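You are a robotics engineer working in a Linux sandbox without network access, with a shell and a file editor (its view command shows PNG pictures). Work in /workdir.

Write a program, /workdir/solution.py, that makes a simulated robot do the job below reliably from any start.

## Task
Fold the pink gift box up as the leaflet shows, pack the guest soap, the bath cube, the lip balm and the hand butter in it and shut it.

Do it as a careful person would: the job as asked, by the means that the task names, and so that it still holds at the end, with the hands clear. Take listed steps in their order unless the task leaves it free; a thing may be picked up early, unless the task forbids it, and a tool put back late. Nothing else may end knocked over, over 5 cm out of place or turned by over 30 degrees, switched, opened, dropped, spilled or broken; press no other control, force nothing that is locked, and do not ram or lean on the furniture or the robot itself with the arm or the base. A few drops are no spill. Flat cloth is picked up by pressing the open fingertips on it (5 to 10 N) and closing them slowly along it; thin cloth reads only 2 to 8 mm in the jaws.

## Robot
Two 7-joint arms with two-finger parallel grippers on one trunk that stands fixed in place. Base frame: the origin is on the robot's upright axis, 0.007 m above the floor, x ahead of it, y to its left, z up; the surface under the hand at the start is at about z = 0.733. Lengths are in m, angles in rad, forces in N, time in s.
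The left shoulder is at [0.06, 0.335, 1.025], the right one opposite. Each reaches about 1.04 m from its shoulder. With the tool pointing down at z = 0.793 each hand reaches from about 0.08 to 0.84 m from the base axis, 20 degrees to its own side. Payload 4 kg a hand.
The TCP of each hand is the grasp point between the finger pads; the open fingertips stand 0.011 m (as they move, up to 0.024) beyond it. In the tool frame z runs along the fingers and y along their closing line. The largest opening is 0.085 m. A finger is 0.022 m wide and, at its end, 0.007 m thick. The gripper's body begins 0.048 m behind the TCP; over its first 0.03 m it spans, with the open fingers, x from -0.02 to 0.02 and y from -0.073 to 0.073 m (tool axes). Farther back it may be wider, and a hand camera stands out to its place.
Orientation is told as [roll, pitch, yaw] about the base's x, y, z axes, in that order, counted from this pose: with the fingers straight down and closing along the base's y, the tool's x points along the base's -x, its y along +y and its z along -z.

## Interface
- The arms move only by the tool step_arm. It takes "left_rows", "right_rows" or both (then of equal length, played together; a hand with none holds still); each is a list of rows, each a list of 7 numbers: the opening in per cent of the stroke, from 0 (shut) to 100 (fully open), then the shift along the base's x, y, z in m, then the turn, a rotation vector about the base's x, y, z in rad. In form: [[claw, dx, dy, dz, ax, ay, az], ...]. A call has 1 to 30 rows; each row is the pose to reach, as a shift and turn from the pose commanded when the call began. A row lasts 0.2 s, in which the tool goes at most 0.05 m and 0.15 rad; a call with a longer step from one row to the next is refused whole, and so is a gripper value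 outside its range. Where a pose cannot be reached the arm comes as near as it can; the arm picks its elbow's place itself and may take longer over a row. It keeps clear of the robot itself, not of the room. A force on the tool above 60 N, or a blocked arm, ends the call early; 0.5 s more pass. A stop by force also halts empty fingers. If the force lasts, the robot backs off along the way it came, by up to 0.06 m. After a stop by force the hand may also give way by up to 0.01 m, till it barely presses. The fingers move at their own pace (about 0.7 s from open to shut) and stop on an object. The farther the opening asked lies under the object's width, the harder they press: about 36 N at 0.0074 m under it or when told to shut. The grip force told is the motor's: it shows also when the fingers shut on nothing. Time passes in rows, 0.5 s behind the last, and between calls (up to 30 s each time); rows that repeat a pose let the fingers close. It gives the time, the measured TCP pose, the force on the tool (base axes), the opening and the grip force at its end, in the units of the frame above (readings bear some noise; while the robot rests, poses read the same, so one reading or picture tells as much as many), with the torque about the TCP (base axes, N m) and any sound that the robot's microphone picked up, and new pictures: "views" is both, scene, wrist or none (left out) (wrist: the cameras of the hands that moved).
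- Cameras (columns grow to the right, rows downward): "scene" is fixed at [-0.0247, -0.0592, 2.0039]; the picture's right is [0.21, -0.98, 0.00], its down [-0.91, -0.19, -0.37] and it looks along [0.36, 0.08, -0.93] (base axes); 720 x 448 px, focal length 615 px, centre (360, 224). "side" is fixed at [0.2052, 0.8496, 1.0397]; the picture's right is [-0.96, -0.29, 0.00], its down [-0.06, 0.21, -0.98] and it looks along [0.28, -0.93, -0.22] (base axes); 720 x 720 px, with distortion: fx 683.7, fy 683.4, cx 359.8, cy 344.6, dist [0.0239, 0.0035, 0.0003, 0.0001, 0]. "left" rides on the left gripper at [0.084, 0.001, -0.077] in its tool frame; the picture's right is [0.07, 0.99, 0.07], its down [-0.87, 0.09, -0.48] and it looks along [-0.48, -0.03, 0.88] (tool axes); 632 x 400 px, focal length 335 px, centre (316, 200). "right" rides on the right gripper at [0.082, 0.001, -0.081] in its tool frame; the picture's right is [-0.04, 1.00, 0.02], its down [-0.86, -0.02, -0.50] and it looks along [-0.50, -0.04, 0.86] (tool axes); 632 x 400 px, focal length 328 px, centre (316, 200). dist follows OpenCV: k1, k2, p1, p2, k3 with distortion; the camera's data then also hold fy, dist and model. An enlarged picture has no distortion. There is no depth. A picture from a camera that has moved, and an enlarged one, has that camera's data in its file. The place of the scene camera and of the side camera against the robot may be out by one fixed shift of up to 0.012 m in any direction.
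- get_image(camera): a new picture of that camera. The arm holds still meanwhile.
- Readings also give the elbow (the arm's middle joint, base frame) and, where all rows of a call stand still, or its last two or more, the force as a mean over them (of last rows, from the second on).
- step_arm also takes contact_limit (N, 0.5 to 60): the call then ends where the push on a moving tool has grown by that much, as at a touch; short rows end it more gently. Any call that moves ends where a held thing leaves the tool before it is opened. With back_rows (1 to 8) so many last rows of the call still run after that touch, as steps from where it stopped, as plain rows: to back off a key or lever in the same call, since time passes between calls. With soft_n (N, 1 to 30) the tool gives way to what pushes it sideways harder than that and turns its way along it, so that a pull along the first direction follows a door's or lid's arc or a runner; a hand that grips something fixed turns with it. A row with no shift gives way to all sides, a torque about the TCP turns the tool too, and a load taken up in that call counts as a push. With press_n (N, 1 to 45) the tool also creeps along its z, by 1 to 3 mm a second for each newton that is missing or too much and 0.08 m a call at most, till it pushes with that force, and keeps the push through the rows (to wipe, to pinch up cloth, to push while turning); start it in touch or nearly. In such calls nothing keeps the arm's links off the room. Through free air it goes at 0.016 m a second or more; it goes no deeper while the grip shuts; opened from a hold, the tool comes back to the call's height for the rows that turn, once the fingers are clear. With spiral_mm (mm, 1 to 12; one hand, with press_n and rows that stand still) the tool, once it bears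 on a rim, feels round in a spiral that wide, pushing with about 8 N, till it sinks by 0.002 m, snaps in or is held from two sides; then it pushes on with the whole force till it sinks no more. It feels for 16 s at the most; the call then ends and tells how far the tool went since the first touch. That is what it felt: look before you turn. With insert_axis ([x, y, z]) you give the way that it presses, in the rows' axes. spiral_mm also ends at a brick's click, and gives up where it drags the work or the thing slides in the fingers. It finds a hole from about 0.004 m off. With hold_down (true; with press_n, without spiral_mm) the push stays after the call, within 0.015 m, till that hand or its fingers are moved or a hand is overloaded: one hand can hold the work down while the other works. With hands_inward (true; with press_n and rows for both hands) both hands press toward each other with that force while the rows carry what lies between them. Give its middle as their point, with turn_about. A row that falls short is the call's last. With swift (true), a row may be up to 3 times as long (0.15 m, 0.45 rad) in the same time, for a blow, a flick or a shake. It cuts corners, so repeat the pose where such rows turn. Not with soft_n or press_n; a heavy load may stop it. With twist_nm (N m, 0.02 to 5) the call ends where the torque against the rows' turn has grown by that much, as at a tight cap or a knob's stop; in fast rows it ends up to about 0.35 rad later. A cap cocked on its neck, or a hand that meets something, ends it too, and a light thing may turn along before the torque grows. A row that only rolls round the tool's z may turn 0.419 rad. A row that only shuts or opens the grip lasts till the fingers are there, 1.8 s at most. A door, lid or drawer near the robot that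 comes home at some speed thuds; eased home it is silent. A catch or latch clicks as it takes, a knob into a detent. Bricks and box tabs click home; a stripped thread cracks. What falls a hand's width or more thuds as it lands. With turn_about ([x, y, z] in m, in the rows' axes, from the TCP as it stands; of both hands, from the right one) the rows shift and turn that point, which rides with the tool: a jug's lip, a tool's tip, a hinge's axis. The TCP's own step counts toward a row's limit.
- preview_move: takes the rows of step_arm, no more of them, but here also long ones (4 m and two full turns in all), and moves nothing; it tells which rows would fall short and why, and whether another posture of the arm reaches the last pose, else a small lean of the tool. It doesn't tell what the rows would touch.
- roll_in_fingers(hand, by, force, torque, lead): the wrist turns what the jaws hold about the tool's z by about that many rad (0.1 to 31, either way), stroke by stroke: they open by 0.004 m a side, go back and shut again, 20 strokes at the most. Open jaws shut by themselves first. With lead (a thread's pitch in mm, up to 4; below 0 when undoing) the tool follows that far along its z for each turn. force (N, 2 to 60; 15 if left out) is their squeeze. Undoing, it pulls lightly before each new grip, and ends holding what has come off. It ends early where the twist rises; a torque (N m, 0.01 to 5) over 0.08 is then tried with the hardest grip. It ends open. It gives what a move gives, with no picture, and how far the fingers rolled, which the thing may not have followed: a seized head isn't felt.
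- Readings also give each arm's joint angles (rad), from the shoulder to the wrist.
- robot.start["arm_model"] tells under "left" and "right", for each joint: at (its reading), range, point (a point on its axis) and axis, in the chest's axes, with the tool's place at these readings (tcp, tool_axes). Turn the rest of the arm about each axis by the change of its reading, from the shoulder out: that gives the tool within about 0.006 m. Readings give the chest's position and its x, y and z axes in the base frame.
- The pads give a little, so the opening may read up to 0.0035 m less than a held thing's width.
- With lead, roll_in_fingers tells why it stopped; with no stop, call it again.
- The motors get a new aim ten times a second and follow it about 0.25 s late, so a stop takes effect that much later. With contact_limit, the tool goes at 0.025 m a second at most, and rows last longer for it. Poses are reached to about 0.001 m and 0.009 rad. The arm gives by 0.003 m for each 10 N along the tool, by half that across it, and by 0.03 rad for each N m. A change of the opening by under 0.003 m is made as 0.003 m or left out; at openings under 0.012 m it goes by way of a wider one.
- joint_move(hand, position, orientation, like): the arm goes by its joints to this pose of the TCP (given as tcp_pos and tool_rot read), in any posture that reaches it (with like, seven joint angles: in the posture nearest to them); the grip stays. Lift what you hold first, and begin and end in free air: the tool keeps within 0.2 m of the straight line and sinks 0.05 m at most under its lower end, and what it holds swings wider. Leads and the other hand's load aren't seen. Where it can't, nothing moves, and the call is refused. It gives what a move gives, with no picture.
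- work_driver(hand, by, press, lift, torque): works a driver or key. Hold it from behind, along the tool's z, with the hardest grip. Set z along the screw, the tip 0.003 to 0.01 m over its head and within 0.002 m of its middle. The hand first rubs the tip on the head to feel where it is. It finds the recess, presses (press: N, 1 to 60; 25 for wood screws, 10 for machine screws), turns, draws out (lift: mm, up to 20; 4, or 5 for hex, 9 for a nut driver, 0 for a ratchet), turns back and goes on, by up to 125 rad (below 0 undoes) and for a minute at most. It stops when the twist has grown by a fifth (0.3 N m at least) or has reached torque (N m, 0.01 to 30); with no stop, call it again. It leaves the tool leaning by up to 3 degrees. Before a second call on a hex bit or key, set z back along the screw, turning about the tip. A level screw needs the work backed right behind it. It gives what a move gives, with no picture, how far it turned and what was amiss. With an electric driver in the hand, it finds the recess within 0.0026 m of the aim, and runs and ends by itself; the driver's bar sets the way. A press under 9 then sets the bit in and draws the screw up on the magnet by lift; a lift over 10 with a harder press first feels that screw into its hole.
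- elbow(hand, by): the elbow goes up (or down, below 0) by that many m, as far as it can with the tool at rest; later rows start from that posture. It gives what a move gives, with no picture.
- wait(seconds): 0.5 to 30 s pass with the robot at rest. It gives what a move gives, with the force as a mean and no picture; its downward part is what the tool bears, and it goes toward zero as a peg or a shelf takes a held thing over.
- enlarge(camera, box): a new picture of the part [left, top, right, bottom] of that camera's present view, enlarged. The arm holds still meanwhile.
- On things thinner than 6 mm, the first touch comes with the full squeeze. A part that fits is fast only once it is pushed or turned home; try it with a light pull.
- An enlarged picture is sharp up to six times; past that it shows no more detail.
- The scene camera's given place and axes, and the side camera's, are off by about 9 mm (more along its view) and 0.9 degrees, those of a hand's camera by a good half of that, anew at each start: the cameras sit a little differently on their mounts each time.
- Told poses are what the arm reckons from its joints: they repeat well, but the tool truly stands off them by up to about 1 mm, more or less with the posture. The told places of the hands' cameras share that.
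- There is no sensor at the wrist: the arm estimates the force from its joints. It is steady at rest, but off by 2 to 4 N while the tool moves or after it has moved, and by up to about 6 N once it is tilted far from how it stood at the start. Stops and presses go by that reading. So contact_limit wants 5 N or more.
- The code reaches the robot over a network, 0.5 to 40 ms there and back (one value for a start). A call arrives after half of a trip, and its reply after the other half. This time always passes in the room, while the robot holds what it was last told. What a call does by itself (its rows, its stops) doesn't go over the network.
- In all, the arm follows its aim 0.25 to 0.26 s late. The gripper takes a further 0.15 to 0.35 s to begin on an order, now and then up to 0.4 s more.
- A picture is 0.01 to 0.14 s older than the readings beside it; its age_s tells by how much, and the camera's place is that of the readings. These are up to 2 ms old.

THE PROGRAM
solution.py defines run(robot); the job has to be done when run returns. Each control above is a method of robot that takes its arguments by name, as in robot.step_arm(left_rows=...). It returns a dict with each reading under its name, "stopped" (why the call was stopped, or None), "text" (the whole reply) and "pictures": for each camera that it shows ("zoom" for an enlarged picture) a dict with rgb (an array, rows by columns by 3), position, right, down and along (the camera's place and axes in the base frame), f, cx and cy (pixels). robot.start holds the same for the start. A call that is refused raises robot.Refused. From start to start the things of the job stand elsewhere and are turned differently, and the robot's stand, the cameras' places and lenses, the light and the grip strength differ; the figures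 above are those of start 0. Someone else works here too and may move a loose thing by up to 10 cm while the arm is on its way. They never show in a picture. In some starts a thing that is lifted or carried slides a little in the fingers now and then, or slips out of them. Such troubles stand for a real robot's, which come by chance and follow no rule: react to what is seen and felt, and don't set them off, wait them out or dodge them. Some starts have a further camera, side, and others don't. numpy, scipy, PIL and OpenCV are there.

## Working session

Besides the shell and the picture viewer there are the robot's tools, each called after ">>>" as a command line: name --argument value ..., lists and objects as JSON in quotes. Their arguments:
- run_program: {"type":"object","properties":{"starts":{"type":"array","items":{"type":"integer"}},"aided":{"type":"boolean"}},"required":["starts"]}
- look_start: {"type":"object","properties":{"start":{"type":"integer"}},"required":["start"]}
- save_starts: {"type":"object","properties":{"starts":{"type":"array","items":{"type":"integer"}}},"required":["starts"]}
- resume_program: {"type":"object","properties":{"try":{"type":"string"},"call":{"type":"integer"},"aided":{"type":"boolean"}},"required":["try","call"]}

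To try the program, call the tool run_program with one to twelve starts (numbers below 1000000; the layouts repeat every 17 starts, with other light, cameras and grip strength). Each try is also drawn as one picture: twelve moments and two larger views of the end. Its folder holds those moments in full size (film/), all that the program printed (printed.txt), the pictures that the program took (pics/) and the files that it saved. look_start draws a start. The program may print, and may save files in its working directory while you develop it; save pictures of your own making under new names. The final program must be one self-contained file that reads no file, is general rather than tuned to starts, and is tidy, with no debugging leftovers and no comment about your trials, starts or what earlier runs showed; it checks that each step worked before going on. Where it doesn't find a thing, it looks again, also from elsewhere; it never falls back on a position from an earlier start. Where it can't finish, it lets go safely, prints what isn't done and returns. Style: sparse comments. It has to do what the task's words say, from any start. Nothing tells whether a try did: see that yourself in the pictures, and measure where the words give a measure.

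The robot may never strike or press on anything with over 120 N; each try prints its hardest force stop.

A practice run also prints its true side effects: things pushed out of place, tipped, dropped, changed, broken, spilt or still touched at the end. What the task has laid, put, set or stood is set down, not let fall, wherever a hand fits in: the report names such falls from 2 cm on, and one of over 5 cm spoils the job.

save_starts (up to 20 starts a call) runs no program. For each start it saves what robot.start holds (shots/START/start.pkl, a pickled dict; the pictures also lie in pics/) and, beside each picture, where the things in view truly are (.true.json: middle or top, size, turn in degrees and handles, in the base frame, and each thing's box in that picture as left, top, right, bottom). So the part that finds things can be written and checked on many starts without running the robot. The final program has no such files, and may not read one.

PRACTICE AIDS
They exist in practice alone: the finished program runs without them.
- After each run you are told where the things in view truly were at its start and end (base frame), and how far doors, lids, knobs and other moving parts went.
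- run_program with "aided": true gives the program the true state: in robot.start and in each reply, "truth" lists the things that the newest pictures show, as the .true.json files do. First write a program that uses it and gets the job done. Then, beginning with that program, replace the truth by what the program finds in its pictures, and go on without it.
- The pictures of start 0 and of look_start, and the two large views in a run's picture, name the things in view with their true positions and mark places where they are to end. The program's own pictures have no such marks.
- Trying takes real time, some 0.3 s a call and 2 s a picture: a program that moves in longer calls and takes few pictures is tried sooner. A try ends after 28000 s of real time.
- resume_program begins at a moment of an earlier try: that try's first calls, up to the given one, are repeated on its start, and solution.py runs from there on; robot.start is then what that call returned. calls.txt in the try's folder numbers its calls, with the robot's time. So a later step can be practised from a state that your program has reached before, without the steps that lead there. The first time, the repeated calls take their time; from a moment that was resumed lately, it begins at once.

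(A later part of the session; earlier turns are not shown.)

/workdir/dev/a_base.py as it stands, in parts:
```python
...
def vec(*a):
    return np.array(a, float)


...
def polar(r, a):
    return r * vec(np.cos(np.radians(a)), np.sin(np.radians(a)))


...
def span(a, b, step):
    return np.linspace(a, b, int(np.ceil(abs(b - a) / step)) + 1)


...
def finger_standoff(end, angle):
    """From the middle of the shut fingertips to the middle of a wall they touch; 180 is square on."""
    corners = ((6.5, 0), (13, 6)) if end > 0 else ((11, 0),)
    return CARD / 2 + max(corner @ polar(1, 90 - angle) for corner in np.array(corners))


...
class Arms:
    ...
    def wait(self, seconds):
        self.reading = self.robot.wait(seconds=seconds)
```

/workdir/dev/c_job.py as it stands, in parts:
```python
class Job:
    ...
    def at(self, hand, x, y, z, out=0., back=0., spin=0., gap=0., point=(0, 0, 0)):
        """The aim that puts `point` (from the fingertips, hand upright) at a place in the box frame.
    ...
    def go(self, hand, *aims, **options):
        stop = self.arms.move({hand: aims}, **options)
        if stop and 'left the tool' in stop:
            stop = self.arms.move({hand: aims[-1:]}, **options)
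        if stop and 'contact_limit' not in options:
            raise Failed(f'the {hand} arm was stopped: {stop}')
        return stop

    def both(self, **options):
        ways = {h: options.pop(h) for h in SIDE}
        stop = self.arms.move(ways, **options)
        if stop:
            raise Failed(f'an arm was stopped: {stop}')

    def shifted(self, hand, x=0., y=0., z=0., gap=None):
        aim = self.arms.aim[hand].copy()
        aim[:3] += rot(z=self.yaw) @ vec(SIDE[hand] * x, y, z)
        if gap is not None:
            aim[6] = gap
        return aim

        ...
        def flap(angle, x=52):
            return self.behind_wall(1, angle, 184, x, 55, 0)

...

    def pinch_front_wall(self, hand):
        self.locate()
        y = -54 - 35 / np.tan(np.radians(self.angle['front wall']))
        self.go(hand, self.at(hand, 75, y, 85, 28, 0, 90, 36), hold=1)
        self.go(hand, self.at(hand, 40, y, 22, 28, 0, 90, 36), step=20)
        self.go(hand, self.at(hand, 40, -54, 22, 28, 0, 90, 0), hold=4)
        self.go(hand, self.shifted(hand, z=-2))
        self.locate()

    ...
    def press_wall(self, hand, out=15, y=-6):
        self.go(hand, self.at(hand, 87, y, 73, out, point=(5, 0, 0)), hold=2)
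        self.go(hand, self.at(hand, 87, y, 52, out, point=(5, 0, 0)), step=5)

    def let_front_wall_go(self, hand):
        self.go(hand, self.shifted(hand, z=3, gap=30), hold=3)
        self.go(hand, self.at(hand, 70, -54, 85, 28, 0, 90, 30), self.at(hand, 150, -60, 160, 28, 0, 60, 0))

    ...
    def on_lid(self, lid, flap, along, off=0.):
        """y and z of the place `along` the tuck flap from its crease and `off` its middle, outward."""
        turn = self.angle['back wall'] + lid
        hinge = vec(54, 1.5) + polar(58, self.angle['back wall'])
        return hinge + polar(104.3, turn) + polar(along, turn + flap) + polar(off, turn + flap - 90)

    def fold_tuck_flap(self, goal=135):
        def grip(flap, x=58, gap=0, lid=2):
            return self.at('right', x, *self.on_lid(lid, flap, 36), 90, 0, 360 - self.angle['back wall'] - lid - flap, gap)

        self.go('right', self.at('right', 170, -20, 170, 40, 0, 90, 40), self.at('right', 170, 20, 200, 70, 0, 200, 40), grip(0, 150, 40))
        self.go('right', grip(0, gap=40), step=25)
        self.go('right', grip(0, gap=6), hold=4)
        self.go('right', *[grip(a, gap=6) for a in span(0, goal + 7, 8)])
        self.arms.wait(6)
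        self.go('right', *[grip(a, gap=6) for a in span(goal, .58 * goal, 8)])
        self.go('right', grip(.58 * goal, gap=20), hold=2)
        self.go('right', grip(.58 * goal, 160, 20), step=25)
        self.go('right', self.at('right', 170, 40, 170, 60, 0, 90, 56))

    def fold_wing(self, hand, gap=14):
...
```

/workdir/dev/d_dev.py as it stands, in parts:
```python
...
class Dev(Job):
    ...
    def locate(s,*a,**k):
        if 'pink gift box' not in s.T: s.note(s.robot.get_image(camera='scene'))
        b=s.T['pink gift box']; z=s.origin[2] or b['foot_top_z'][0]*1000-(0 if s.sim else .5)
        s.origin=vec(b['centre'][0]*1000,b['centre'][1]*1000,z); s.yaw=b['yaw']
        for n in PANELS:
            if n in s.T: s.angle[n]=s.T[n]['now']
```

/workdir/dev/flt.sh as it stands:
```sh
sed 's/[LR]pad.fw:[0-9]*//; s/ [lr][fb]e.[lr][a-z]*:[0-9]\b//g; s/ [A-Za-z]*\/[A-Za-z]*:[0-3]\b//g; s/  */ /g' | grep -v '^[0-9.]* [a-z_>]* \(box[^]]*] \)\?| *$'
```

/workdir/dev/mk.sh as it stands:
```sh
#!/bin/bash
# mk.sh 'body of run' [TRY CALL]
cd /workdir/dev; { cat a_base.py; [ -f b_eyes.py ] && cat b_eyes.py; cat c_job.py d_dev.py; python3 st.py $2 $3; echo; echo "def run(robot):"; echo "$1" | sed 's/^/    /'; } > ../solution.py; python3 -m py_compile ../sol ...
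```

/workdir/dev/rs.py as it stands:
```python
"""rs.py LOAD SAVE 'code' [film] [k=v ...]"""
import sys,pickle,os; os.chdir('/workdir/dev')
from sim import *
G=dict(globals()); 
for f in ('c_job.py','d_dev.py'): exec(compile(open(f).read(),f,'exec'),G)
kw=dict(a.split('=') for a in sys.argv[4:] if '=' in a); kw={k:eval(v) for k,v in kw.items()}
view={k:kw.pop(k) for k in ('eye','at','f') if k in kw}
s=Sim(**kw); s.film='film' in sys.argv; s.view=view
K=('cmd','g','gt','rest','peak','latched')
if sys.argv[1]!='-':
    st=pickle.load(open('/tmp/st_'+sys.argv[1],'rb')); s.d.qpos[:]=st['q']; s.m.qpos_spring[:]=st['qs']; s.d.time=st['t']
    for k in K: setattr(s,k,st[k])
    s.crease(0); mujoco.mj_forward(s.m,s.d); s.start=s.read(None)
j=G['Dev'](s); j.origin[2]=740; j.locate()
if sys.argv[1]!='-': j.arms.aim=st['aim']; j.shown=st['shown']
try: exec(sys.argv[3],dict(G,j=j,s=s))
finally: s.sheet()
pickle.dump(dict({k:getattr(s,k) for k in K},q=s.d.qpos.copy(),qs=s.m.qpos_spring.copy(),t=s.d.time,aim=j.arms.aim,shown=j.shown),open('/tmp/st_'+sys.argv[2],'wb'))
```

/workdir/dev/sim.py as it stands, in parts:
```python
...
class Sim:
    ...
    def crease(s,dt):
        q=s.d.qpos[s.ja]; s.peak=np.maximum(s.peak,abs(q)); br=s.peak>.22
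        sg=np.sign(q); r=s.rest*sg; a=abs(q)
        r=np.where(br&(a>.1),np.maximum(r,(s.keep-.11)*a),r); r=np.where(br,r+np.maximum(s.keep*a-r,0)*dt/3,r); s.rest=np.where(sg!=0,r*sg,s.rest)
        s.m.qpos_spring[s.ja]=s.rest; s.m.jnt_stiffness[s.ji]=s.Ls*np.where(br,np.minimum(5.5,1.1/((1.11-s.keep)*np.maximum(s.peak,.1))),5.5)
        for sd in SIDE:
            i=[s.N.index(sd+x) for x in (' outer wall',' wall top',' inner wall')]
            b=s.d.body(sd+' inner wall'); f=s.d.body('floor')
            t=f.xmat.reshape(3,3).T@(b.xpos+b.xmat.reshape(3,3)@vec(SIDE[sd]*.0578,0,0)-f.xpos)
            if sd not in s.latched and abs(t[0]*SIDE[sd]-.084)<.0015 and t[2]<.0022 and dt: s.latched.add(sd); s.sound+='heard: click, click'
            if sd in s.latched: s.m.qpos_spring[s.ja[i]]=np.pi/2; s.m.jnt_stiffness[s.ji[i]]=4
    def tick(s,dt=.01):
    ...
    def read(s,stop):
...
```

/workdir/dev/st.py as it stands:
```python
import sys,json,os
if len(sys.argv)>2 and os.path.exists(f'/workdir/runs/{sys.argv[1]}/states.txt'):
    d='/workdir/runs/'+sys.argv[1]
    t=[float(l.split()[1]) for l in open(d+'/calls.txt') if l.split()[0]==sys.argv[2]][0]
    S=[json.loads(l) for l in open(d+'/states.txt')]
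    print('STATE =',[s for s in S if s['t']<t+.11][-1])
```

```bash
cd /workdir/dev && python3 - <<'E'
s=open('c_job.py').read()
s=s.replace("def pinch_front_wall(self, hand):","def pinch_front_wall(self, hand, z=22):").replace("self.at(hand, 40, y, 22, 28, 0, 90, 36)","self.at(hand, 40, y, z, 28, 0, 90, 36)").replace("self.at(hand, 40, -54, 22, 28, 0, 90, 0)","self.at(hand, 40, -54, z, 28, 0, 90, 0)")
s+='''
    def push_lid(self, lid, radius=90):
        """The right hand's aim with its fingertips on the outside of the lid."""
        turn = self.angle['back wall'] + lid
        back = np.interp(lid, (0, 60, 90), (25, 25, 10))
        y, z = vec(54, 1.5) + polar(58, self.angle['back wall']) + polar(radius, turn) + polar(finger_standoff(1, min(turn + back, 360 - turn - back)), turn - 90)
        return self.at('right', 10, y, z, 22, back, 90, point=(11, 0, 0))

    def shut_lid(self, flap=108):
        def guide(lid, angle):
            return self.at('left', 25, *self.on_lid(lid, angle, 22, 1.5), 45, -25, 90, point=(0, 6.5, 0))

        self.go('right', self.at('right', 140, 110, 200, 35, 15, 90), self.push_lid(-15))
        self.go('right', *[self.push_lid(a) for a in span(-15, 55, 10)], step=20)
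        self.go('left', self.shifted('left', z=3, gap=14), hold=3)
        self.go('left', self.at('left', 110, -54, 80, 40, -10, 90, 14), step=20)
        self.go('left', guide(55, 60) + vec(-20, 40, 10, 0, 0, 0, 0), guide(55, 60), hold=1)
        self.go('left', guide(55, 85), guide(55, flap), step=4)
        way = span(55, 72, 3)
        self.both(left=[guide(a, flap) for a in way], right=[self.push_lid(a) for a in way])
        self.go('left', self.shifted('left', y=-20, z=10), self.at('left', 140, -70, 120, 40, -10, 90))
        for lid in (78, 84, 88, 91, 94):
            self.go('right', self.push_lid(lid), step=4)
'''
open('c_job.py','w').write(s)
E
cat > /tmp/t1.py <<'E'
j.both(left=j.shifted("left",z=50),right=j.shifted("right",z=50))
j.both(left=j.at("left",120,-54,120,28,0,90,36),right=j.at("right",170,-20,170,40,0,90,40))
j.pinch_front_wall("left",38); j.fold_tuck_flap(); j.fold_wing("right")
j.let_front_wall_go("left"); j.go("right",j.at("right",150,-54,130,35,0,90,36)); j.pinch_front_wall("right",38)
j.go("left",j.at("left",190,0,150,50,0,70,56)); j.fold_wing("left")
j.let_front_wall_go("right"); j.go("left",j.at("left",150,-54,130,35,0,90,36)); j.pinch_front_wall("left",38)
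E
python3 rs.py e f "$(cat /tmp/t1.py)" | sh flt.sh;  python3 rs.py f g 'j.shut_lid(); j.go("right",j.push_lid(40),step=5)' film "eye=(120,-380,200)" | sh flt.sh
```

```text
197.7 odule> | Lpad/lwt:11 Rpad/rwt:11
204.3 t_wall Lgap2.4 | 
205.0 t_wall Le[-0 -0 2]F[-0 -0 4] Lgap2.4 | 
210.3 k_flap Rrot[0 -0 360] fw=90 | 
211.6 k_flap Rrot[0 -0 360] | 
213.1 k_flap Rrot[0 -0 360] | 
217.4 k_flap box[-0 2 0 0 0] bw=85 l=6 tf=131 rlG=-17 | Rpad/tf:15
218.0 k_flap | Rpad/tf:8
220.3 k_flap bw=88 l=1 tf=81 rlG=-10 | Rpad/tf:7
221.4 k_flap tf=77 | 
230.6 d_wing Re[4 -0 0]F[4 -0 1] box[-3 0 2 1 2] bw=91 rlG=131 | Rbak/rlG:5 fw/lwt:4 fw/rwt:4 Rpad/rlG:5
231.9 d_wing Re[3 -0 0]F[3 -0 1] box[-3 1 1 0 1] bw=88 rlG=152 | Rpad/rlG:6 Rpad/l:7
232.5 d_wing box[-3 1 1 0 1] | Rpad/rlG:4
233.6 d_wing box[-2 1 1 0 1] bw=85 rlG=127 | 
235.9 d_wing rlG=90 | 
240.2 odule> bw=87 | 
243.9 t_wall Rgap2.4 | 
244.6 t_wall Re[0 -0 2]F[0 -0 4] Rgap2.4 | 
247.2 d_wing bw=88 | 
250.5 d_wing Le[-3 -0 0]F[-3 -0 0] box[3 0 0 -1 0] llG=128 | Rdrv/rlG:4 Lpad/llG:4
251.8 d_wing Le[-2 -0 1]F[-2 0 2] box[3 0 0 -0 0] llG=154 | Lpad/llG:5 Lpad/l:7
252.4 d_wing box[3 0 0 -0 0] | Lpad/l:4 Lpad/llG:4
253.5 d_wing box[2 0 0 -0 0] bw=85 llG=127 | 
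255.8 d_wing bw=86 tf=76 llG=91 | 
263.8 t_wall Lgap2.4 | 
264.5 t_wall Le[0 -0 2]F[-0 -0 4] Lgap2.4 | 
266.8 ut_lid bw=88 | 
268.9 ut_lid Re[5 18 8]F[6 21 20] box[4 -17 0 -9 0] fw=85 bw=92 l=26 tf=63 llG=44 lwt=95 liw=87 | Ldrv/llG:30 Rbak/l:35 bw/lwt:7 bw/liw:5 bw/rwt:5 bw/riw:4 lfe/liw:25 Rpad/l:31 llG/lwt:103 lbe/liw:41 Lbody/tf:13
270.2 ut_lid Le[-5 -7 -0]F[-7 -8 -1] box[5 -22 0 -14 0] fw=92 l=31 tf=40 llG=19 lwt=91 liw=89 | lfe/liw:13 bw/lwt:11 bw/liw:7 bw/rwt:8 bw/riw:6 Rpad/l:29 Lbody/tf:11 llG/lwt:105 lbe/liw:65 Ldrv/llG:11
271.7 ut_lid box[-5 -30 0 -22 0] fw=89 tf=69 | bw/lwt:6 bw/liw:4 bw/rwt:5 bw/riw:4 Rpad/l:14 Lbody/tf:5 llG/lwt:34 Ldrv/llG:7
273.2 ut_lid Le[-9 -8 -3]F[-10 -10 -7] box[1 -44 0 -15 0] bw=90 l=17 tf=110 llG=80 | Rpad/l:18 llG/lwt:19 Lbak/tf:14 Rbak/l:16
274.9 ut_lid Le[-5 -7 -4]F[-6 -8 -9] box[-2 -47 0 -16 0] l=14 tf=135 | Rbak/l:17 Lbak/tf:15
276.8 ut_lid Le[-3 -5 3]F[-3 -7 8] Re[1 9 10]F[1 11 26] box[-2 -47 0 -17 0] bw=91 l=30 tf=140 llG=85 lwt=93 liw=88 | Rbak/l:12 Lbak/tf:14 Rpad/l:25 llG/lwt:18 Lcpl/llG:21 liw/llG:62
278.1 ut_lid box[-18 -64 0 -27 0] l=24 tf=82 llG=86 lwt=90 liw=90 | Rpad/l:55 Lbak/tf:30 liw/llG:57 Lcpl/llG:6
279.2 ut_lid Re[0 1 1]F[0 1 4] box[-17 -65 0 -27 0] fw=88 l=31 | Rpad/l:4
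280.3 ut_lid Re[1 1 2]F[1 1 6] box[-17 -66 0 -27 0] l=40 llG=88 | Rpad/l:5
281.2 ut_lid Re[2 2 3]F[2 2 9] box[-16 -67 0 -27 0] l=46 | Rpad/l:10
282.1 ut_lid Re[2 1 4]F[3 1 10] box[-15 -68 0 -27 0] l=56 | Rpad/l:11
283.0 ut_lid Re[2 -0 4]F[2 -0 11] box[-15 -69 0 -27 0] l=71 | Rpad/l:12
286.9 odule> box[-18 -69 0 -27 0] l=37 tf=80 | Rpad/l:10
```

View /tmp/m.png

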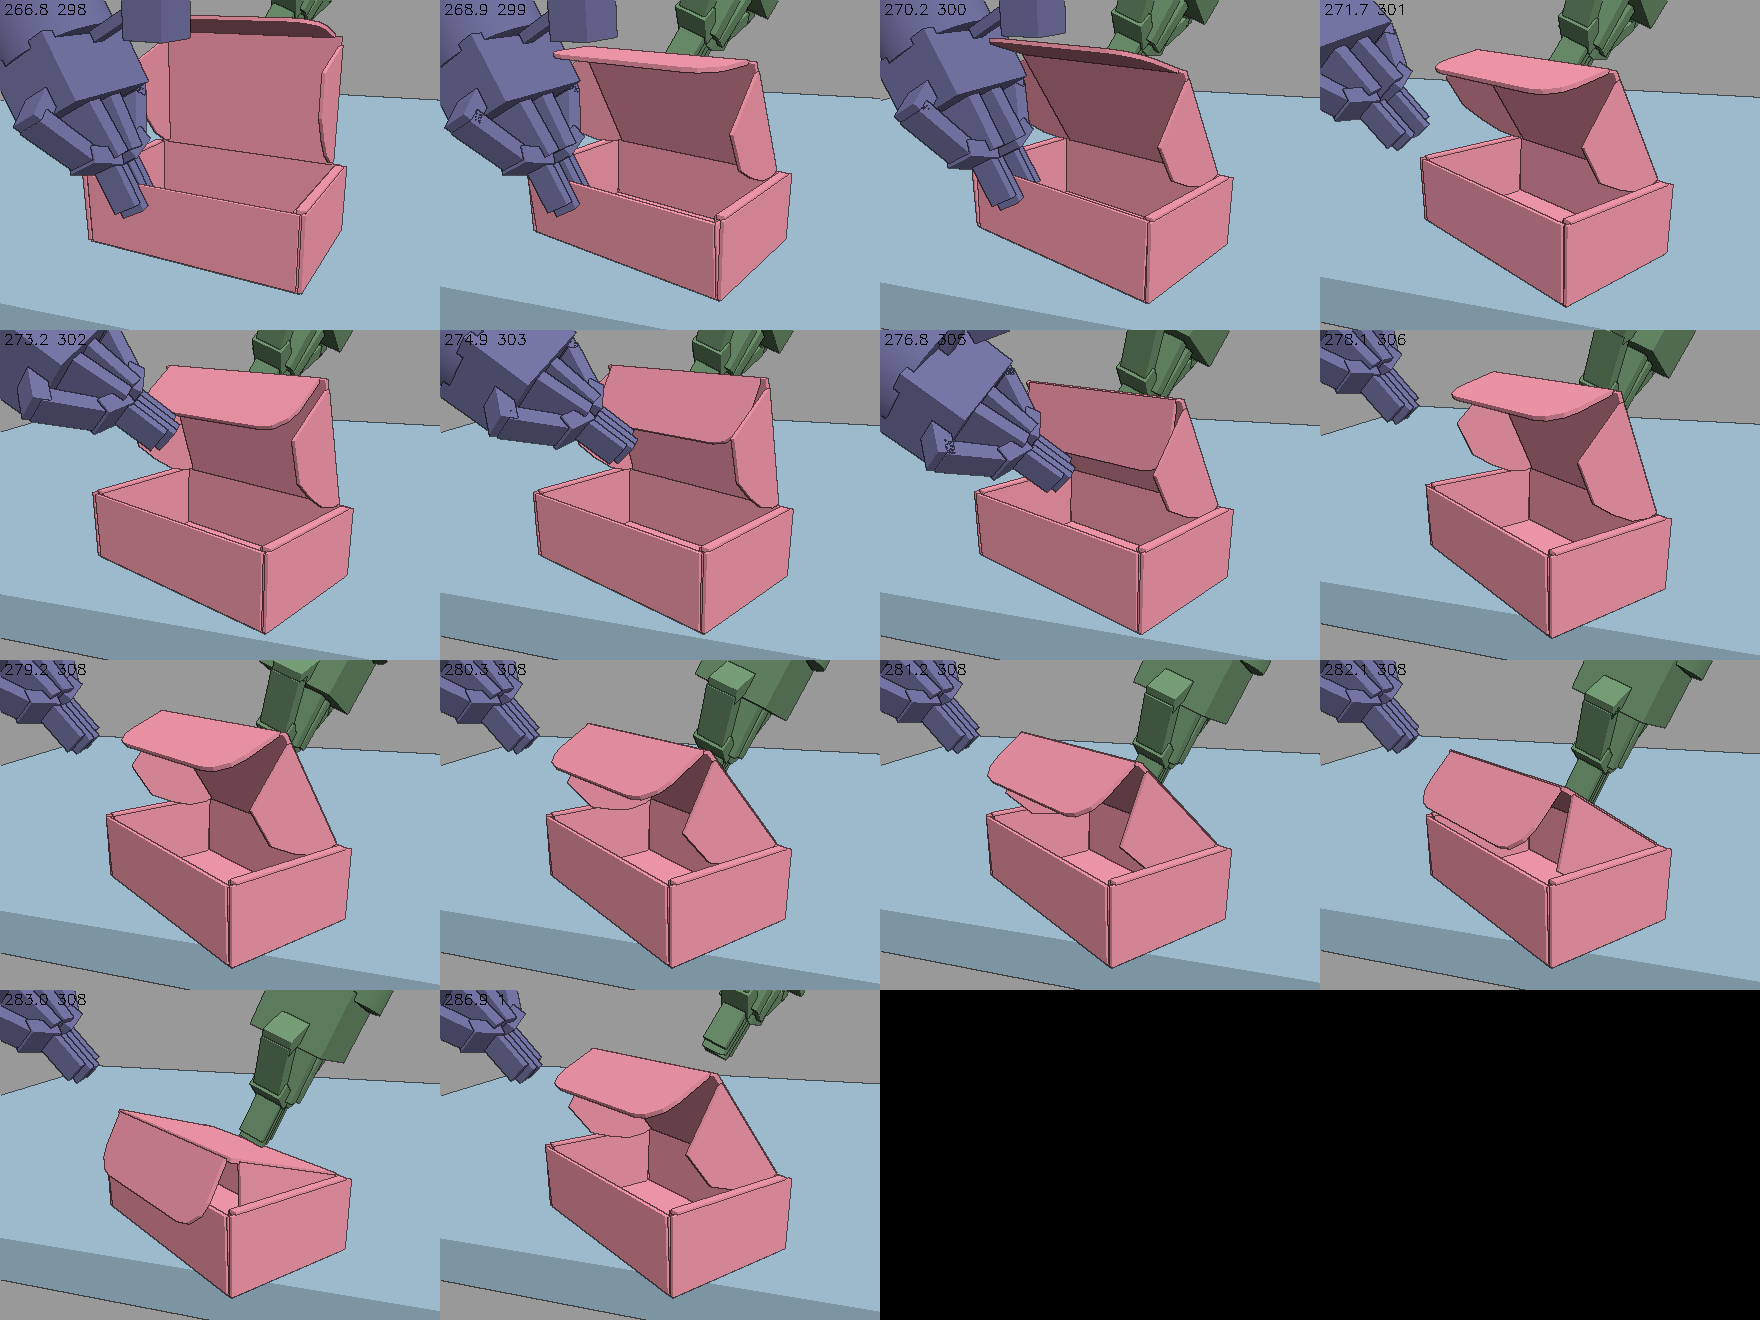

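```bash
cd /workdir/dev && python3 - <<'E'
s=open('c_job.py').read()
i=s.index("    def push_lid(self")
s=s[:i]+'''    def on_corner(self, lid, flap, above=0.):
        """The right hand's aim with one fingertip on the lid and the other on the tuck flap."""
        turn = self.angle['back wall'] + lid
        front = self.on_lid(lid, flap, 27, 1.5)
        rear = self.on_lid(lid, 0, -np.interp(lid, (0, 30, 62), (16, 20, 20)), 1.5)
        y, z = rear - front
        return self.at('right', 15, *((front + rear) / 2 + polar(above, turn - 25)), 12, -np.degrees(np.arctan2(z, y)), 90,
                       np.hypot(y, z), point=(8, 0, 0))

    def shut_lid(self, flap=112):
        self.go('right', self.at('right', 130, 40, 230, 25, 15, 90, 50), self.on_corner(-2, 70, 40))
        self.go('right', self.on_corner(-2, 75), step=10)
        for lid in (20, 40, 56):
            self.go('right', self.on_corner(lid - 10, min(flap, 75 + lid)), self.on_corner(lid, min(flap, 85 + lid)), step=8)
        self.go('right', *[self.on_corner(a, flap) for a in span(56, 71, 3)])
        self.go('right', self.on_corner(71, 80), hold=2)
        self.go('right', self.shifted('right', z=25), step=5)

    def press_lid(self):
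        self.go('right', self.at('right', 5, -30, 125, 15, 0, 90), hold=2)
        for z in (85, 72, 66, 63, 60, 56, 64, 72, 90, 130):
            self.go('right', self.at('right', 5, -30 - 6 * (z < 80), z, 15, 0, 90, point=(11, 0, 0)), step=5)
'''
s=s.replace("goal=135","goal=118")
open('c_job.py','w').write(s)
E
cat > /tmp/t1.py <<'E'
j.both(left=j.shifted("left",z=50),right=j.shifted("right",z=50))
j.both(left=j.at("left",120,-54,120,28,0,90,36),right=j.at("right",170,-20,170,40,0,90,40))
j.pinch_front_wall("left",38)
j.go("right",j.at("right",150,58,200,90,0,90,40)); print(j.arms.reading.get("right_joint angles"))
j.fold_tuck_flap(); j.fold_wing("right")
j.let_front_wall_go("left"); j.go("right",j.at("right",150,-54,130,35,0,90,36)); j.pinch_front_wall("right",38)
j.go("left",j.at("left",190,0,150,50,0,70,56)); j.fold_wing("left")
j.go("left",j.at("left",130,-20,100,45,0,45)); j.press_wall("left",45,-20); j.let_front_wall_go("right"); j.locate()
E
python3 rs.py e f "$(cat /tmp/t1.py)" | sh flt.sh | tail -5;  python3 rs.py f g 'j.shut_lid(); j.press_lid()' | sh flt.sh; ./mk.sh "j=Dev(robot); print([q['range'] for q in robot.start['arm_model']['right']['joints']] if 'arm_model' in robot.start else '')
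$(cat /tmp/t1.py)" 031_start0 134;  tail -1 ../runs/031_start0/calls.txt
```

```text
256.2 d_wing box[2 0 0 -0 0] bw=85 llG=127 | 
258.5 d_wing bw=86 llG=91 | 
263.8 s_wall Le[0 -1 10]F[-0 -1 25] bw=88 | Lpad/lwt:28
265.1 all_go box[1 -2 0 0 0] bw=86 tf=68 rlG=87 | Lpad/lwt:35
266.8 all_go box[1 -4 0 1 0] | Lpad/lwt:35
269.3 ut_lid fw=89 bw=88 | Lpad/lwt:32
270.8 ut_lid box[0 -2 0 0 0] | Lpad/lwt:30
272.5 ut_lid Re[0 -2 3]F[1 -2 6] bw=91 l=20 tf=107 | Lpad/lwt:37 Rpad/tf:8
274.0 ut_lid Re[1 -0 2]F[1 -0 5] box[1 -6 0 -1 0] l=29 tf=122 llG=93 | Rpad/tf:8 Lpad/lwt:50 Lbak/llG:18 Rpad/l:17
275.3 ut_lid box[1 -5 0 -1 0] l=47 llG=95 | Rpad/l:7 Rpad/tf:5 Lpad/lwt:33
277.0 ut_lid Re[0 -2 2]F[1 -2 4] box[1 -5 0 -1 0] l=64 llG=98 | Rpad/l:8 Rpad/tf:5 Lpad/lwt:33 Lbak/llG:7
278.5 ut_lid box[1 -5 0 -1 0] fw=83 tf=98 llG=95 | Lbak/llG:4 Lpad/lwt:34 Rpad/l:8
280.0 ut_lid box[1 -5 0 -1 0] l=50 tf=89 llG=93 | Lbak/llG:4 Lpad/lwt:30
281.7 ss_lid Re[2 -0 1]F[2 -1 4] Rgap9.0 box[1 -8 0 -2 0] l=47 tf=131 | Rpad/l:47 Rpad/tf:46 Lpad/lwt:36
283.8 ss_lid Re[9 -8 3]F[11 -9 7] bw=82 l=83 tf=86 llG=89 | Rpad/l:95 Rpad/tf:53 Lpad/lwt:34 Lbak/llG:10 lbe/lwt:10 rbe/rwt:11
284.9 ss_lid box[-2 0 0 1 0] l=90 tf=85 | Rpad/l:16 Lpad/llG:9 lbe/lwt:14 rbe/rwt:11 Lpad/lwt:32
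285.8 ss_lid box[-1 -1 0 2 0] bw=90 l=87 tf=90 | Lpad/lwt:29
286.5 ss_lid box[-1 -2 -0 2 0] bw=91 | Lpad/lwt:29
287.2 ss_lid box[-1 -2 -0 2 0] l=89 | Lpad/lwt:30
287.9 ss_lid Re[-1 -1 2]F[-2 -1 4] box[-1 -3 0 2 0] l=91 tf=88 | Rpad/l:8 Lpad/lwt:30 f/tf:5
288.8 ss_lid box[-1 -3 0 2 0] l=87 tf=91 | Lpad/lwt:27
289.7 ss_lid box[-1 -3 0 2 0] l=82 tf=94 | Lpad/lwt:29
291.0 ss_lid box[-1 -4 0 2 0] | Lpad/lwt:28
293.0 ss_lid box[-1 -4 0 2 0] | Lpad/lwt:28
134 283.4 s step_arm
```

```bash
cd /workdir/dev && sed -i 's/s.m.jnt_stiffness\[s.ji\[i\]\]=4/s.m.jnt_stiffness[s.ji[i]]=3; s.m.dof_damping[s.m.jnt_dofadr[s.ji[i]]]=.05; s.m.dof_armature[s.m.jnt_dofadr[s.ji[i]]]=5e-4/' sim.py && sed -i 's/j.press_wall("left",45,-20)/j.press_wall("left",45,-53)/; s/j.at("left",130,-20,100,45,0,45)/j.at("left",130,-50,100,45,0,45)/' /tmp/t1.py && sed -i "s/self.go('right', self.shifted('right', z=25), step=5)/self.go('right', self.on_corner(80, 70), step=3)\n        self.go('right', self.shifted('right', z=70), step=5)/" c_job.py && python3 rs.py e f "$(cat /tmp/t1.py)" | sh flt.sh | tail -3;  python3 rs.py f g 'j.shut_lid(); j.press_lid()' | sh flt.sh | sed 's/Lpad.lwt:..//'; ./mk.sh "j=Dev(robot)
$(cat /tmp/t1.py)
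robot.get_image(camera='side'); robot.get_image(camera='right')" 031_start0 134
```

```text
263.8 s_wall Le[0 0 10]F[-0 -0 24] | Lpad/lwt:28
265.1 all_go rlG=87 | Lpad/lwt:28
266.8 all_go | Lpad/lwt:28
269.3 ut_lid tf=68 | 
270.8 ut_lid tf=70 | 
272.5 ut_lid Re[1 -1 2]F[2 -1 4] box[-3 4 0 3 0] bw=91 l=18 tf=101 |  Rpad/tf:5
274.0 ut_lid box[-5 6 0 4 0] fw=89 l=37 tf=105 | Rpad/tf:5  Rpad/l:4
275.3 ut_lid box[-5 7 0 5 0] l=52 tf=103 | Rpad/l:6 Rpad/tf:4  Lpad/llG:6
277.0 ut_lid Re[-1 2 10]F[-1 2 26] Rgap32.0 box[-8 8 0 6 0] l=61 tf=99 | Rpad/l:22 Rpad/tf:18  fw/tf:29
278.5 ut_lid box[-7 7 0 5 0] fw=83 l=67 tf=71 | fw/tf:19 Rpad/l:9 Rpad/tf:13 
280.0 ut_lid Re[-1 1 2]F[-2 1 5] box[-6 6 0 4 0] l=75 tf=69 llG=88 | Rpad/l:9  Lbak/llG:6 Lbak/l:4
283.3 ut_lid box[-4 3 0 2 0] l=55 | 
285.0 ss_lid box[-4 3 0 2 0] | 
287.1 ss_lid Re[1 -0 2]F[2 -0 6] box[-13 15 0 10 0] l=74 |  Rpad/l:12 Lbak/l:8
288.2 ss_lid Re[-0 3 13]F[-0 3 33] box[-14 13 0 9 0] lwt=92 liw=88 | Lbak/l:37 Rpad/l:38 
289.1 ss_lid Re[-2 2 17]F[-2 3 44] box[-15 13 -0 9 0] l=76 | Lbak/l:53 Rpad/l:54 
289.8 ss_lid Re[-2 2 17]F[-3 2 43] box[-16 13 -0 9 0] l=78 tf=67 | lfe/liw:10 Lbak/l:58 Rpad/l:57 lbe/liw:18 
290.5 ss_lid Re[-2 0 5]F[-3 0 12] box[-16 14 0 9 0] fw=92 l=86 tf=49 lwt=91 liw=90 | Lpad/l:48 Rpad/l:55 Lpad/llG:13 4 fw/tf:13
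291.2 ss_lid Re[-3 1 8]F[-3 1 19] box[-17 14 0 9 0] tf=41 | fw/tf:21 fw/lwt:5 fw/rwt:4 bw/lwt:6 bw/liw:4 bw/rwt:5 Rpad/l:21 
292.1 ss_lid Re[-3 0 2]F[-3 0 5] box[-16 14 0 9 0] tf=55 | fw/tf:19 fw/lwt:4 fw/rwt:4 bw/lwt:5 bw/rwt:5 Rpad/l:19 
292.9 ss_lid box[-15 14 0 9 0] tf=58 | fw/tf:4 Rpad/l:5  Lpad/llG:5
294.2 ss_lid box[-14 13 0 8 0] | Lpad/llG:6 
296.3 ss_lid box[-12 12 0 7 0] | Lpad/llG:6 
```

>>> resume_program --try "031_start0" --call 134 --aided true

```text
start 0: the program ran to its end; ended at 373 s after 43 calls; force stops 0; side effects: gift box left side is still touched; gift box left roll is still touched; picture: runs/032_start0/film.png
truly, at the start (base frame, m): pink gift box middle [0.401, 0.168, 0.735], turned -143.0 degrees; guest soap middle [0.443, -0.129, 0.747], turned 4.0 degrees; pink gift box inside top [0.404, 0.165, 0.736], turned -143.0 degrees; bath cube middle [0.348, -0.189, 0.749], turned -96.0 degrees; lip balm middle [0.353, -0.122, 0.747], turned -90.0 degrees; hand butter middle [0.437, -0.191, 0.748], turned -90.0 degrees; pink gift box back wall middle [0.452, 0.102, 0.735], turned to -0.0 degrees (shut 90.0, open 0.0); gift tray middle [0.395, -0.156, 0.739], turned -90.0 degrees; pink gift box lid middle [0.502, 0.037, 0.735], turned to -0.0 degrees (shut 90.0, open 0.0); pink gift box left back ear middle [0.539, 0.171, 0.735], turned to 0.0 degrees (shut 90.0, open 0.0); pink gift box right back ear middle [0.363, 0.035, 0.735], turned to 0.0 degrees (shut 90.0, open 0.0); pink gift box left outer wall middle [0.497, 0.241, 0.735], turned to -0.0 degrees (shut 90.0, open 0.0); pink gift box right outer wall middle [0.306, 0.095, 0.735], turned to -0.0 degrees (shut 90.0, open 0.0); pink gift box left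 lid wing middle [0.582, 0.098, 0.735], turned to 0.0 degrees (shut 90.0, open 0.0); pink gift box front wall middle [0.351, 0.233, 0.735], turned to 0.0 degrees (shut 90.0, open 0.0); pink gift box tuck flap middle [0.549, -0.024, 0.735], turned to -0.0 degrees (shut 90.0, open 0.0)
truly, at the end (base frame, m): pink gift box middle [0.387, 0.191, 0.735], turned -94.0 degrees; guest soap middle [0.443, -0.129, 0.747], turned 4.0 degrees; pink gift box inside top [0.391, 0.191, 0.736], turned -94.0 degrees; bath cube middle [0.348, -0.189, 0.749], turned -96.0 degrees; lip balm middle [0.353, -0.122, 0.747], turned -90.0 degrees; hand butter middle [0.437, -0.191, 0.748], turned -90.0 degrees; pink gift box left front ear middle [0.362, 0.28, 0.762], turned to 89.5 degrees (shut 90.0, open 0.0); pink gift box left wall top middle [0.393, 0.278, 0.793], turned to 92.2 degrees (shut 90.0, open 0.0); pink gift box left outer wall middle [0.393, 0.282, 0.764], turned to 89.5 degrees (shut 90.0, open 0.0); pink gift box left inner wall middle [0.392, 0.275, 0.764], turned to 87.1 degrees (shut 90.0, open 0.0); pink gift box left lid wing middle [0.427, 0.268, 0.847], turned to 90.8 degrees (shut 90.0, open 0.0); pink gift box left back ear middle [0.423, 0.276, 0.763], turned to 89.5 degrees (shut 90.0, open 0.0); pink gift box front wall middle [0.333, 0.195, 0.764], turned to 89.9 degrees (shut 90.0, open 0.0); pink gift box right lid wing middle [0.417, 0.109, 0.847], turned to 88.4 degrees (shut 90.0, open 0.0); pink gift box lid middle [0.443, 0.187, 0.845], turned to -1.2 degrees (shut 90.0, open 0.0); pink gift box right wall top middle [0.381, 0.103, 0.793], turned to 91.6 degrees (shut 90.0, open 0.0)
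truly, parts that move: pink gift box back wall turns from 90 (shut) to 0 (open) degrees: -0 at the start, -0 to 92.5 on the way, 89.3 at the end; pink gift box lid turns from 90 (shut) to 0 (open) degrees: -0 at the start, -1.3 to 7.5 on the way, -1.2 at the end; pink gift box left back ear turns from 90 (shut) to 0 (open) degrees: 0 at the start, -16.8 to 155.9 on the way, 89.5 at the end; pink gift box right back ear turns from 90 (shut) to 0 (open) degrees: 0 at the start, -16.8 to 154.2 on the way, 89.5 at the end; pink gift box left outer wall turns from 90 (shut) to 0 (open) degrees: -0 at the start, -0.1 to 90.4 on the way, 89.5 at the end; pink gift box right outer wall turns from 90 (shut) to 0 (open) degrees: -0 at the start, -0 to 90.4 on the way, 89.5 at the end; pink gift box left lid wing turns from 90 (shut) to 0 (open) degrees: 0 at the start, 0 to 156.4 on the way, 90.8 at the end; pink gift box front wall turns from 90 (shut) to 0 (open) degrees: 0 at the start, 0 to 91.4 on the way, 89.9 at the end
291.1 t_wall Lgap2.9
291.8 t_wall Le[-0 1 3]F[-1 2 7] Lgap2.9
293.7 run Re[0 1 0]F[2 -4 0]
[-0.71, 1.822, -1.414, 2.114, 0.251, 0.079, 1.618]
300.2 k_flap Re[0 -0 -0]F[0 -4 -0] Rrot[0 0 360]
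301.7 k_flap Re[-0 -0 -0]F[0 -4 2] Rrot[0 0 360]
303.2 k_flap Re[0 -0 0]F[0 -5 0] Rrot[0 0 360] bw=90
307.1 k_flap Re[-0 -2 2]F[3 -6 6] rlG=-12 l=4 tf=122
315.7 k_flap rlG=-1 l=2 tf=71
326.6 d_wing Re[1 -1 0]F[4 -4 1] rlG=140
327.9 d_wing rlG=158 l=-0
336.0 d_wing rlG=134
338.3 d_wing Re[0 0 0]F[0 -4 1] rlG=94
344.9 t_wall box[-2 4 1 2 0]
346.4 t_wall Rgap2.9
347.1 t_wall Re[-1 0 2]F[0 -3 3] Rgap2.9
348.2 run Le[0 1 1]F[1 5 -1]
353.2 d_wing box[2 1 1 0 0] llG=133
354.5 d_wing Le[-0 0 2]F[-0 2 1] box[2 2 1 0 0] llG=156
361.0 d_wing box[2 1 1 0 0]
362.6 d_wing box[2 1 1 0 0] llG=132
364.9 d_wing llG=91
370.2 s_wall Le[0 0 8]F[-0 1 16]
373.2 all_go rlG=88
```

```bash
cd /workdir/dev && sed -i "s/return self.at('right', 15, \*((front/return self.at('right', -10, *((front/" c_job.py && cat > /tmp/t2.py <<'E'
j.go("left",j.shifted("left",z=30,x=25)); j.go("left",j.at("left",110,-15,85,80,0,90,point=(11,0,0)),j.at("left",88.5,-15,68,80,0,90,point=(11,0,0)))
j.go("left",j.at("left",88.5,-15,46,80,0,90,point=(11,0,0)),step=4); j.locate()
j.shut_lid(); j.press_lid()
E
python3 rs.py f g "$(cat /tmp/t2.py)" | sh flt.sh | sed 's/Lpad.lwt:..//'; tail -1 ../runs/032_start0/calls.txt;  ./mk.sh "j=Dev(robot)
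$(cat /tmp/t2.py)
j.arms.wait(10); robot.get_image(camera='right')" 032_start0 177
```

```text
267.5 odule> | Lpad/lwt:9
270.6 odule> tf=68 | 
272.3 odule> Le[0 -3 15]F[0 -3 35] box[-0 -2 0 0 0] | 
274.8 ut_lid box[0 -3 0 -0 0] fw=89 bw=89 | 
276.3 ut_lid box[0 -4 0 -0 0] | 
278.0 ut_lid Re[1 -2 2]F[2 -2 6] box[-0 -2 0 -0 0] bw=91 l=20 tf=108 |  Rpad/tf:8
279.5 ut_lid Re[1 -3 2]F[1 -3 5] l=40 tf=112 | Rpad/tf:8 
280.8 ut_lid Re[0 -3 1]F[0 -3 3] bw=90 l=54 tf=109 | Rpad/tf:6 
282.5 ut_lid Re[1 -3 1]F[1 -4 2] l=69 | Rpad/l:4 Rpad/tf:5 
284.0 ut_lid box[-0 -2 -0 1 0] fw=83 bw=91 l=66 tf=98 | Rpad/tf:4  fw/tf:4 Rpad/l:5
285.5 ut_lid Re[-0 -0 2]F[-0 -0 6] box[-0 -4 0 1 0] l=74 | fw/tf:4 Rpad/l:5  
288.8 ut_lid box[-0 -4 -0 1 0] l=41 tf=70 |  Rpad/l:4
290.5 ss_lid Re[-1 -3 1]F[-1 -4 4] box[0 -2 0 1 0] bw=83 l=55 tf=83 |  Rpad/tf:7 Rbak/tf:5
292.5 ss_lid Re[7 -7 2]F[8 -8 5] box[-3 12 0 7 0] l=80 tf=69 | Rpad/tf:4 Rbak/tf:13 lbe/lwt:15 rbe/rwt:10  Rbak/l:11
293.6 ss_lid Re[5 -5 1]F[6 -6 4] box[-4 12 0 8 0] fw=89 l=87 tf=59 | Rbak/l:10 lbe/lwt:14  Rpad/tf:9
294.5 ss_lid Re[4 -6 2]F[5 -7 6] box[-4 12 -0 9 0] fw=92 l=89 tf=54 | fw/tf:7 Rbak/l:5 Rpad/tf:11 
295.2 ss_lid Re[4 -7 4]F[4 -8 9] box[-5 12 0 10 0] tf=50 | fw/tf:10 Rpad/tf:16 
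295.9 ss_lid Re[4 -7 5]F[4 -9 12] box[-6 13 -0 11 0] bw=85 tf=47 | fw/tf:14 Rpad/tf:18 
296.6 ss_lid Re[3 -8 6]F[4 -10 16] box[-8 14 -0 13 0] bw=87 | fw/tf:19 fw/lwt:4 Rpad/tf:20  Rbak/tf:6
297.5 ss_lid Re[2 -5 2]F[2 -6 6] box[-8 15 0 14 0] tf=54 | fw/tf:10 Rpad/tf:9 Rbak/tf:8 
298.4 ss_lid Re[0 -2 1]F[0 -3 2] box[-8 15 0 14 0] bw=84 l=86 tf=61 lwt=92 liw=89 | fw/tf:4 Rbak/l:5 Rpad/tf:5 
299.7 ss_lid box[-8 16 -0 14 0] fw=89 bw=92 l=72 tf=64 llG=88 | Rpad/tf:5  Lpad/llG:6 Rpad/l:4
301.8 ss_lid box[-7 14 0 14 0] l=69 | bw/lwt:4 Lpad/llG:8 
177 373.2 s get_image
```

```bash
cd /workdir/dev && python3 - <<'E'
s=open('c_job.py').read()
i=s.index("        self.go('right', self.on_corner(71, 80), hold=2)")
s=s[:i]+'''        self.go('right', self.on_corner(75, 80), self.on_corner(80, 30), step=3)
        for lid in (84, 88, 91, 95):
            self.go('right', self.on_corner(lid, 0), step=3)
        self.arms.wait(8)
        for lid in (90, 86, 80, 65):
            self.go('right', self.on_corner(lid, 0), step=2)
        self.go('right', self.shifted('right', z=70), step=10)
'''
open('c_job.py','w').write(s)
E
sed -i 's/; j.press_lid()//' /tmp/t2.py; python3 rs.py f g "$(cat /tmp/t2.py)" | sh flt.sh | sed 's/Lpad.lwt:..//' | tail -11;  ./mk.sh "j=Dev(robot)
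$(cat /tmp/t2.py)
j.arms.wait(10); robot.get_image(camera='right')" 032_start0 177
```

```text
284.4 ut_lid box[-1 -3 0 1 0] fw=83 bw=91 l=75 tf=97 | Rpad/tf:4  Rpad/l:5
285.3 ut_lid box[-1 -3 0 1 0] l=80 tf=95 | 
286.4 ut_lid box[-1 -4 0 1 0] l=84 tf=93 | 
287.3 ut_lid box[-1 -4 0 1 0] l=88 tf=91 | Rpad/l:4 
288.4 ut_lid Re[-1 -0 2]F[-1 -0 4] box[-0 -5 0 0 0] l=91 tf=88 | Rpad/l:13  f/tf:7
289.2 ut_lid box[-0 -6 0 -0 0] | Rpad/l:8 
290.7 ut_lid box[-1 -6 0 -0 0] l=88 tf=90 | 
292.0 ut_lid box[-1 -6 -0 -0 0] l=85 tf=92 | 
293.6 ut_lid box[-1 -7 0 -1 0] l=83 tf=94 | 
297.1 ut_lid box[-1 -8 -0 -1 0] l=79 tf=96 | 
299.0 ut_lid box[-1 -8 0 -1 0] | 
```

>>> resume_program --try "032_start0" --call 177 --aided true

```text
start 0: the program crashed; ended at 382 s after 4 calls; force stops 0; side effects: gift box left roll is still touched; picture: runs/033_start0/film.png
truly, at the start (base frame, m): pink gift box middle [0.401, 0.168, 0.735], turned -143.0 degrees; guest soap middle [0.443, -0.129, 0.747], turned 4.0 degrees; pink gift box inside top [0.404, 0.165, 0.736], turned -143.0 degrees; bath cube middle [0.348, -0.189, 0.749], turned -96.0 degrees; lip balm middle [0.353, -0.122, 0.747], turned -90.0 degrees; hand butter middle [0.437, -0.191, 0.748], turned -90.0 degrees; pink gift box back wall middle [0.452, 0.102, 0.735], turned to -0.0 degrees (shut 90.0, open 0.0); gift tray middle [0.395, -0.156, 0.739], turned -90.0 degrees; pink gift box lid middle [0.502, 0.037, 0.735], turned to -0.0 degrees (shut 90.0, open 0.0); pink gift box left back ear middle [0.539, 0.171, 0.735], turned to 0.0 degrees (shut 90.0, open 0.0); pink gift box right back ear middle [0.363, 0.035, 0.735], turned to 0.0 degrees (shut 90.0, open 0.0); pink gift box left outer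 wall middle [0.497, 0.241, 0.735], turned to -0.0 degrees (shut 90.0, open 0.0); pink gift box right outer wall middle [0.306, 0.095, 0.735], turned to -0.0 degrees (shut 90.0, open 0.0); pink gift box left lid wing middle [0.582, 0.098, 0.735], turned to 0.0 degrees (shut 90.0, open 0.0); pink gift box front wall middle [0.351, 0.233, 0.735], turned to 0.0 degrees (shut 90.0, open 0.0); pink gift box tuck flap middle [0.549, -0.024, 0.735], turned to -0.0 degrees (shut 90.0, open 0.0)
truly, at the end (base frame, m): pink gift box middle [0.386, 0.197, 0.735], turned -94.0 degrees; guest soap middle [0.443, -0.129, 0.747], turned 4.0 degrees; pink gift box inside top [0.39, 0.197, 0.736], turned -94.0 degrees; bath cube middle [0.348, -0.189, 0.749], turned -96.0 degrees; lip balm middle [0.353, -0.122, 0.747], turned -90.0 degrees; hand butter middle [0.437, -0.191, 0.748], turned -90.0 degrees; pink gift box left wall top middle [0.392, 0.284, 0.793], turned to 94.2 degrees (shut 90.0, open 0.0); pink gift box left outer wall middle [0.392, 0.288, 0.764], turned to 90.4 degrees (shut 90.0, open 0.0); pink gift box left inner wall middle [0.392, 0.281, 0.764], turned to 86.3 degrees (shut 90.0, open 0.0); pink gift box left front ear middle [0.362, 0.287, 0.762], turned to 90.0 degrees (shut 90.0, open 0.0); pink gift box tuck flap middle [0.42, 0.195, 0.906], turned to 71.1 degrees (shut 90.0, open 0.0); pink gift box left lid wing middle [0.427, 0.274, 0.846], turned to 90.7 degrees (shut 90.0, open 0.0); pink gift box lid middle [0.442, 0.193, 0.845], turned to -1.1 degrees (shut 90.0, open 0.0); pink gift box front wall middle [0.332, 0.201, 0.764], turned to 89.9 degrees (shut 90.0, open 0.0); pink gift box right lid wing middle [0.415, 0.115, 0.846], turned to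 88.4 degrees (shut 90.0, open 0.0); pink gift box back wall middle [0.44, 0.194, 0.764], turned to 89.4 degrees (shut 90.0, open 0.0)
truly, parts that move: pink gift box back wall turns from 90 (shut) to 0 (open) degrees: -0 at the start, -0 to 90.1 on the way, 89.4 at the end; pink gift box lid turns from 90 (shut) to 0 (open) degrees: -0 at the start, -1.3 to 4.4 on the way, -1.1 at the end; pink gift box left back ear turns from 90 (shut) to 0 (open) degrees: 0 at the start, 0 to 90 on the way, 90 at the end; pink gift box right back ear turns from 90 (shut) to 0 (open) degrees: 0 at the start, 0 to 90 on the way, 89.5 at the end; pink gift box left outer wall turns from 90 (shut) to 0 (open) degrees: -0 at the start, -0 to 90.4 on the way, 90.4 at the end; pink gift box right outer wall turns from 90 (shut) to 0 (open) degrees: -0 at the start, -0 to 90 on the way, 89.5 at the end; pink gift box left lid wing turns from 90 (shut) to 0 (open) degrees: 0 at the start, 0 to 156.4 on the way, 90.7 at the end; pink gift box front wall turns from 90 (shut) to 0 (open) degrees: 0 at the start, 0 to 90.4 on the way, 89.9 at the end
374.0 run box[-5 -0 1 0 0]
377.1 run box[-5 -0 1 0 0]
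378.8 run Le[1 -0 15]F[2 2 29] box[-5 -0 1 0 0]
381.9 ut_lid right hand out of reach, approached as far as the arm can: row 9 (row 9: joint 4, 6 at its end (1 is at the shoulder); short by 0.007 m and 0.035 rad)
Traceback (most recent call last):
  File "solution.py", line 516, in run
    j.shut_lid()
    ~~~~~~~~~~^^
  File "solution.py", line 449, in shut_lid
    self.go('right', self.at('right', 130, 40, 230, 25, 15, 90, 50), self.on_corner(-2, 70, 40))
    ~~~~~~~^^^^^^^^^^^^^^^^^^^^^^^^^^^^^^^^^^^^^^^^^^^^^^^^^^^^^^^^^^^^^^^^^^^^^^^^^^^^^^^^^^^^^
  File "solution.py", line 178, in go
    raise Failed(f'the {hand} arm was stopped: {stop}')
<run_path>.Failed: the right arm was stopped: out of reach
```

```bash
cd /workdir/dev && python3 - <<'E'
s=open('c_job.py').read()
i=s.index("    def on_corner(")
s=s[:i]+s[i:].replace("'right'","'left'").replace("right hand","left hand")
open('c_job.py','w').write(s)
E
cat > /tmp/t2.py <<'E'
j.go("left",j.shifted("left",z=30)); j.go("left",j.at("left",150,-20,150,30,0,60))
j.go("right",j.at("right",130,-15,95,80,0,90,point=(11,0,0)),j.at("right",88.5,-15,68,80,0,90,point=(11,0,0)))
j.go("right",j.at("right",88.5,-15,49,80,0,90,point=(11,0,0)),step=4); j.locate()
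j.shut_lid()
E
./mk.sh "j=Dev(robot)
$(cat /tmp/t2.py)
j.arms.wait(10); robot.get_image(camera='right'); robot.get_image(camera='left'); robot.get_image(camera='side')" 032_start0 177
```

```text
(no output)
```

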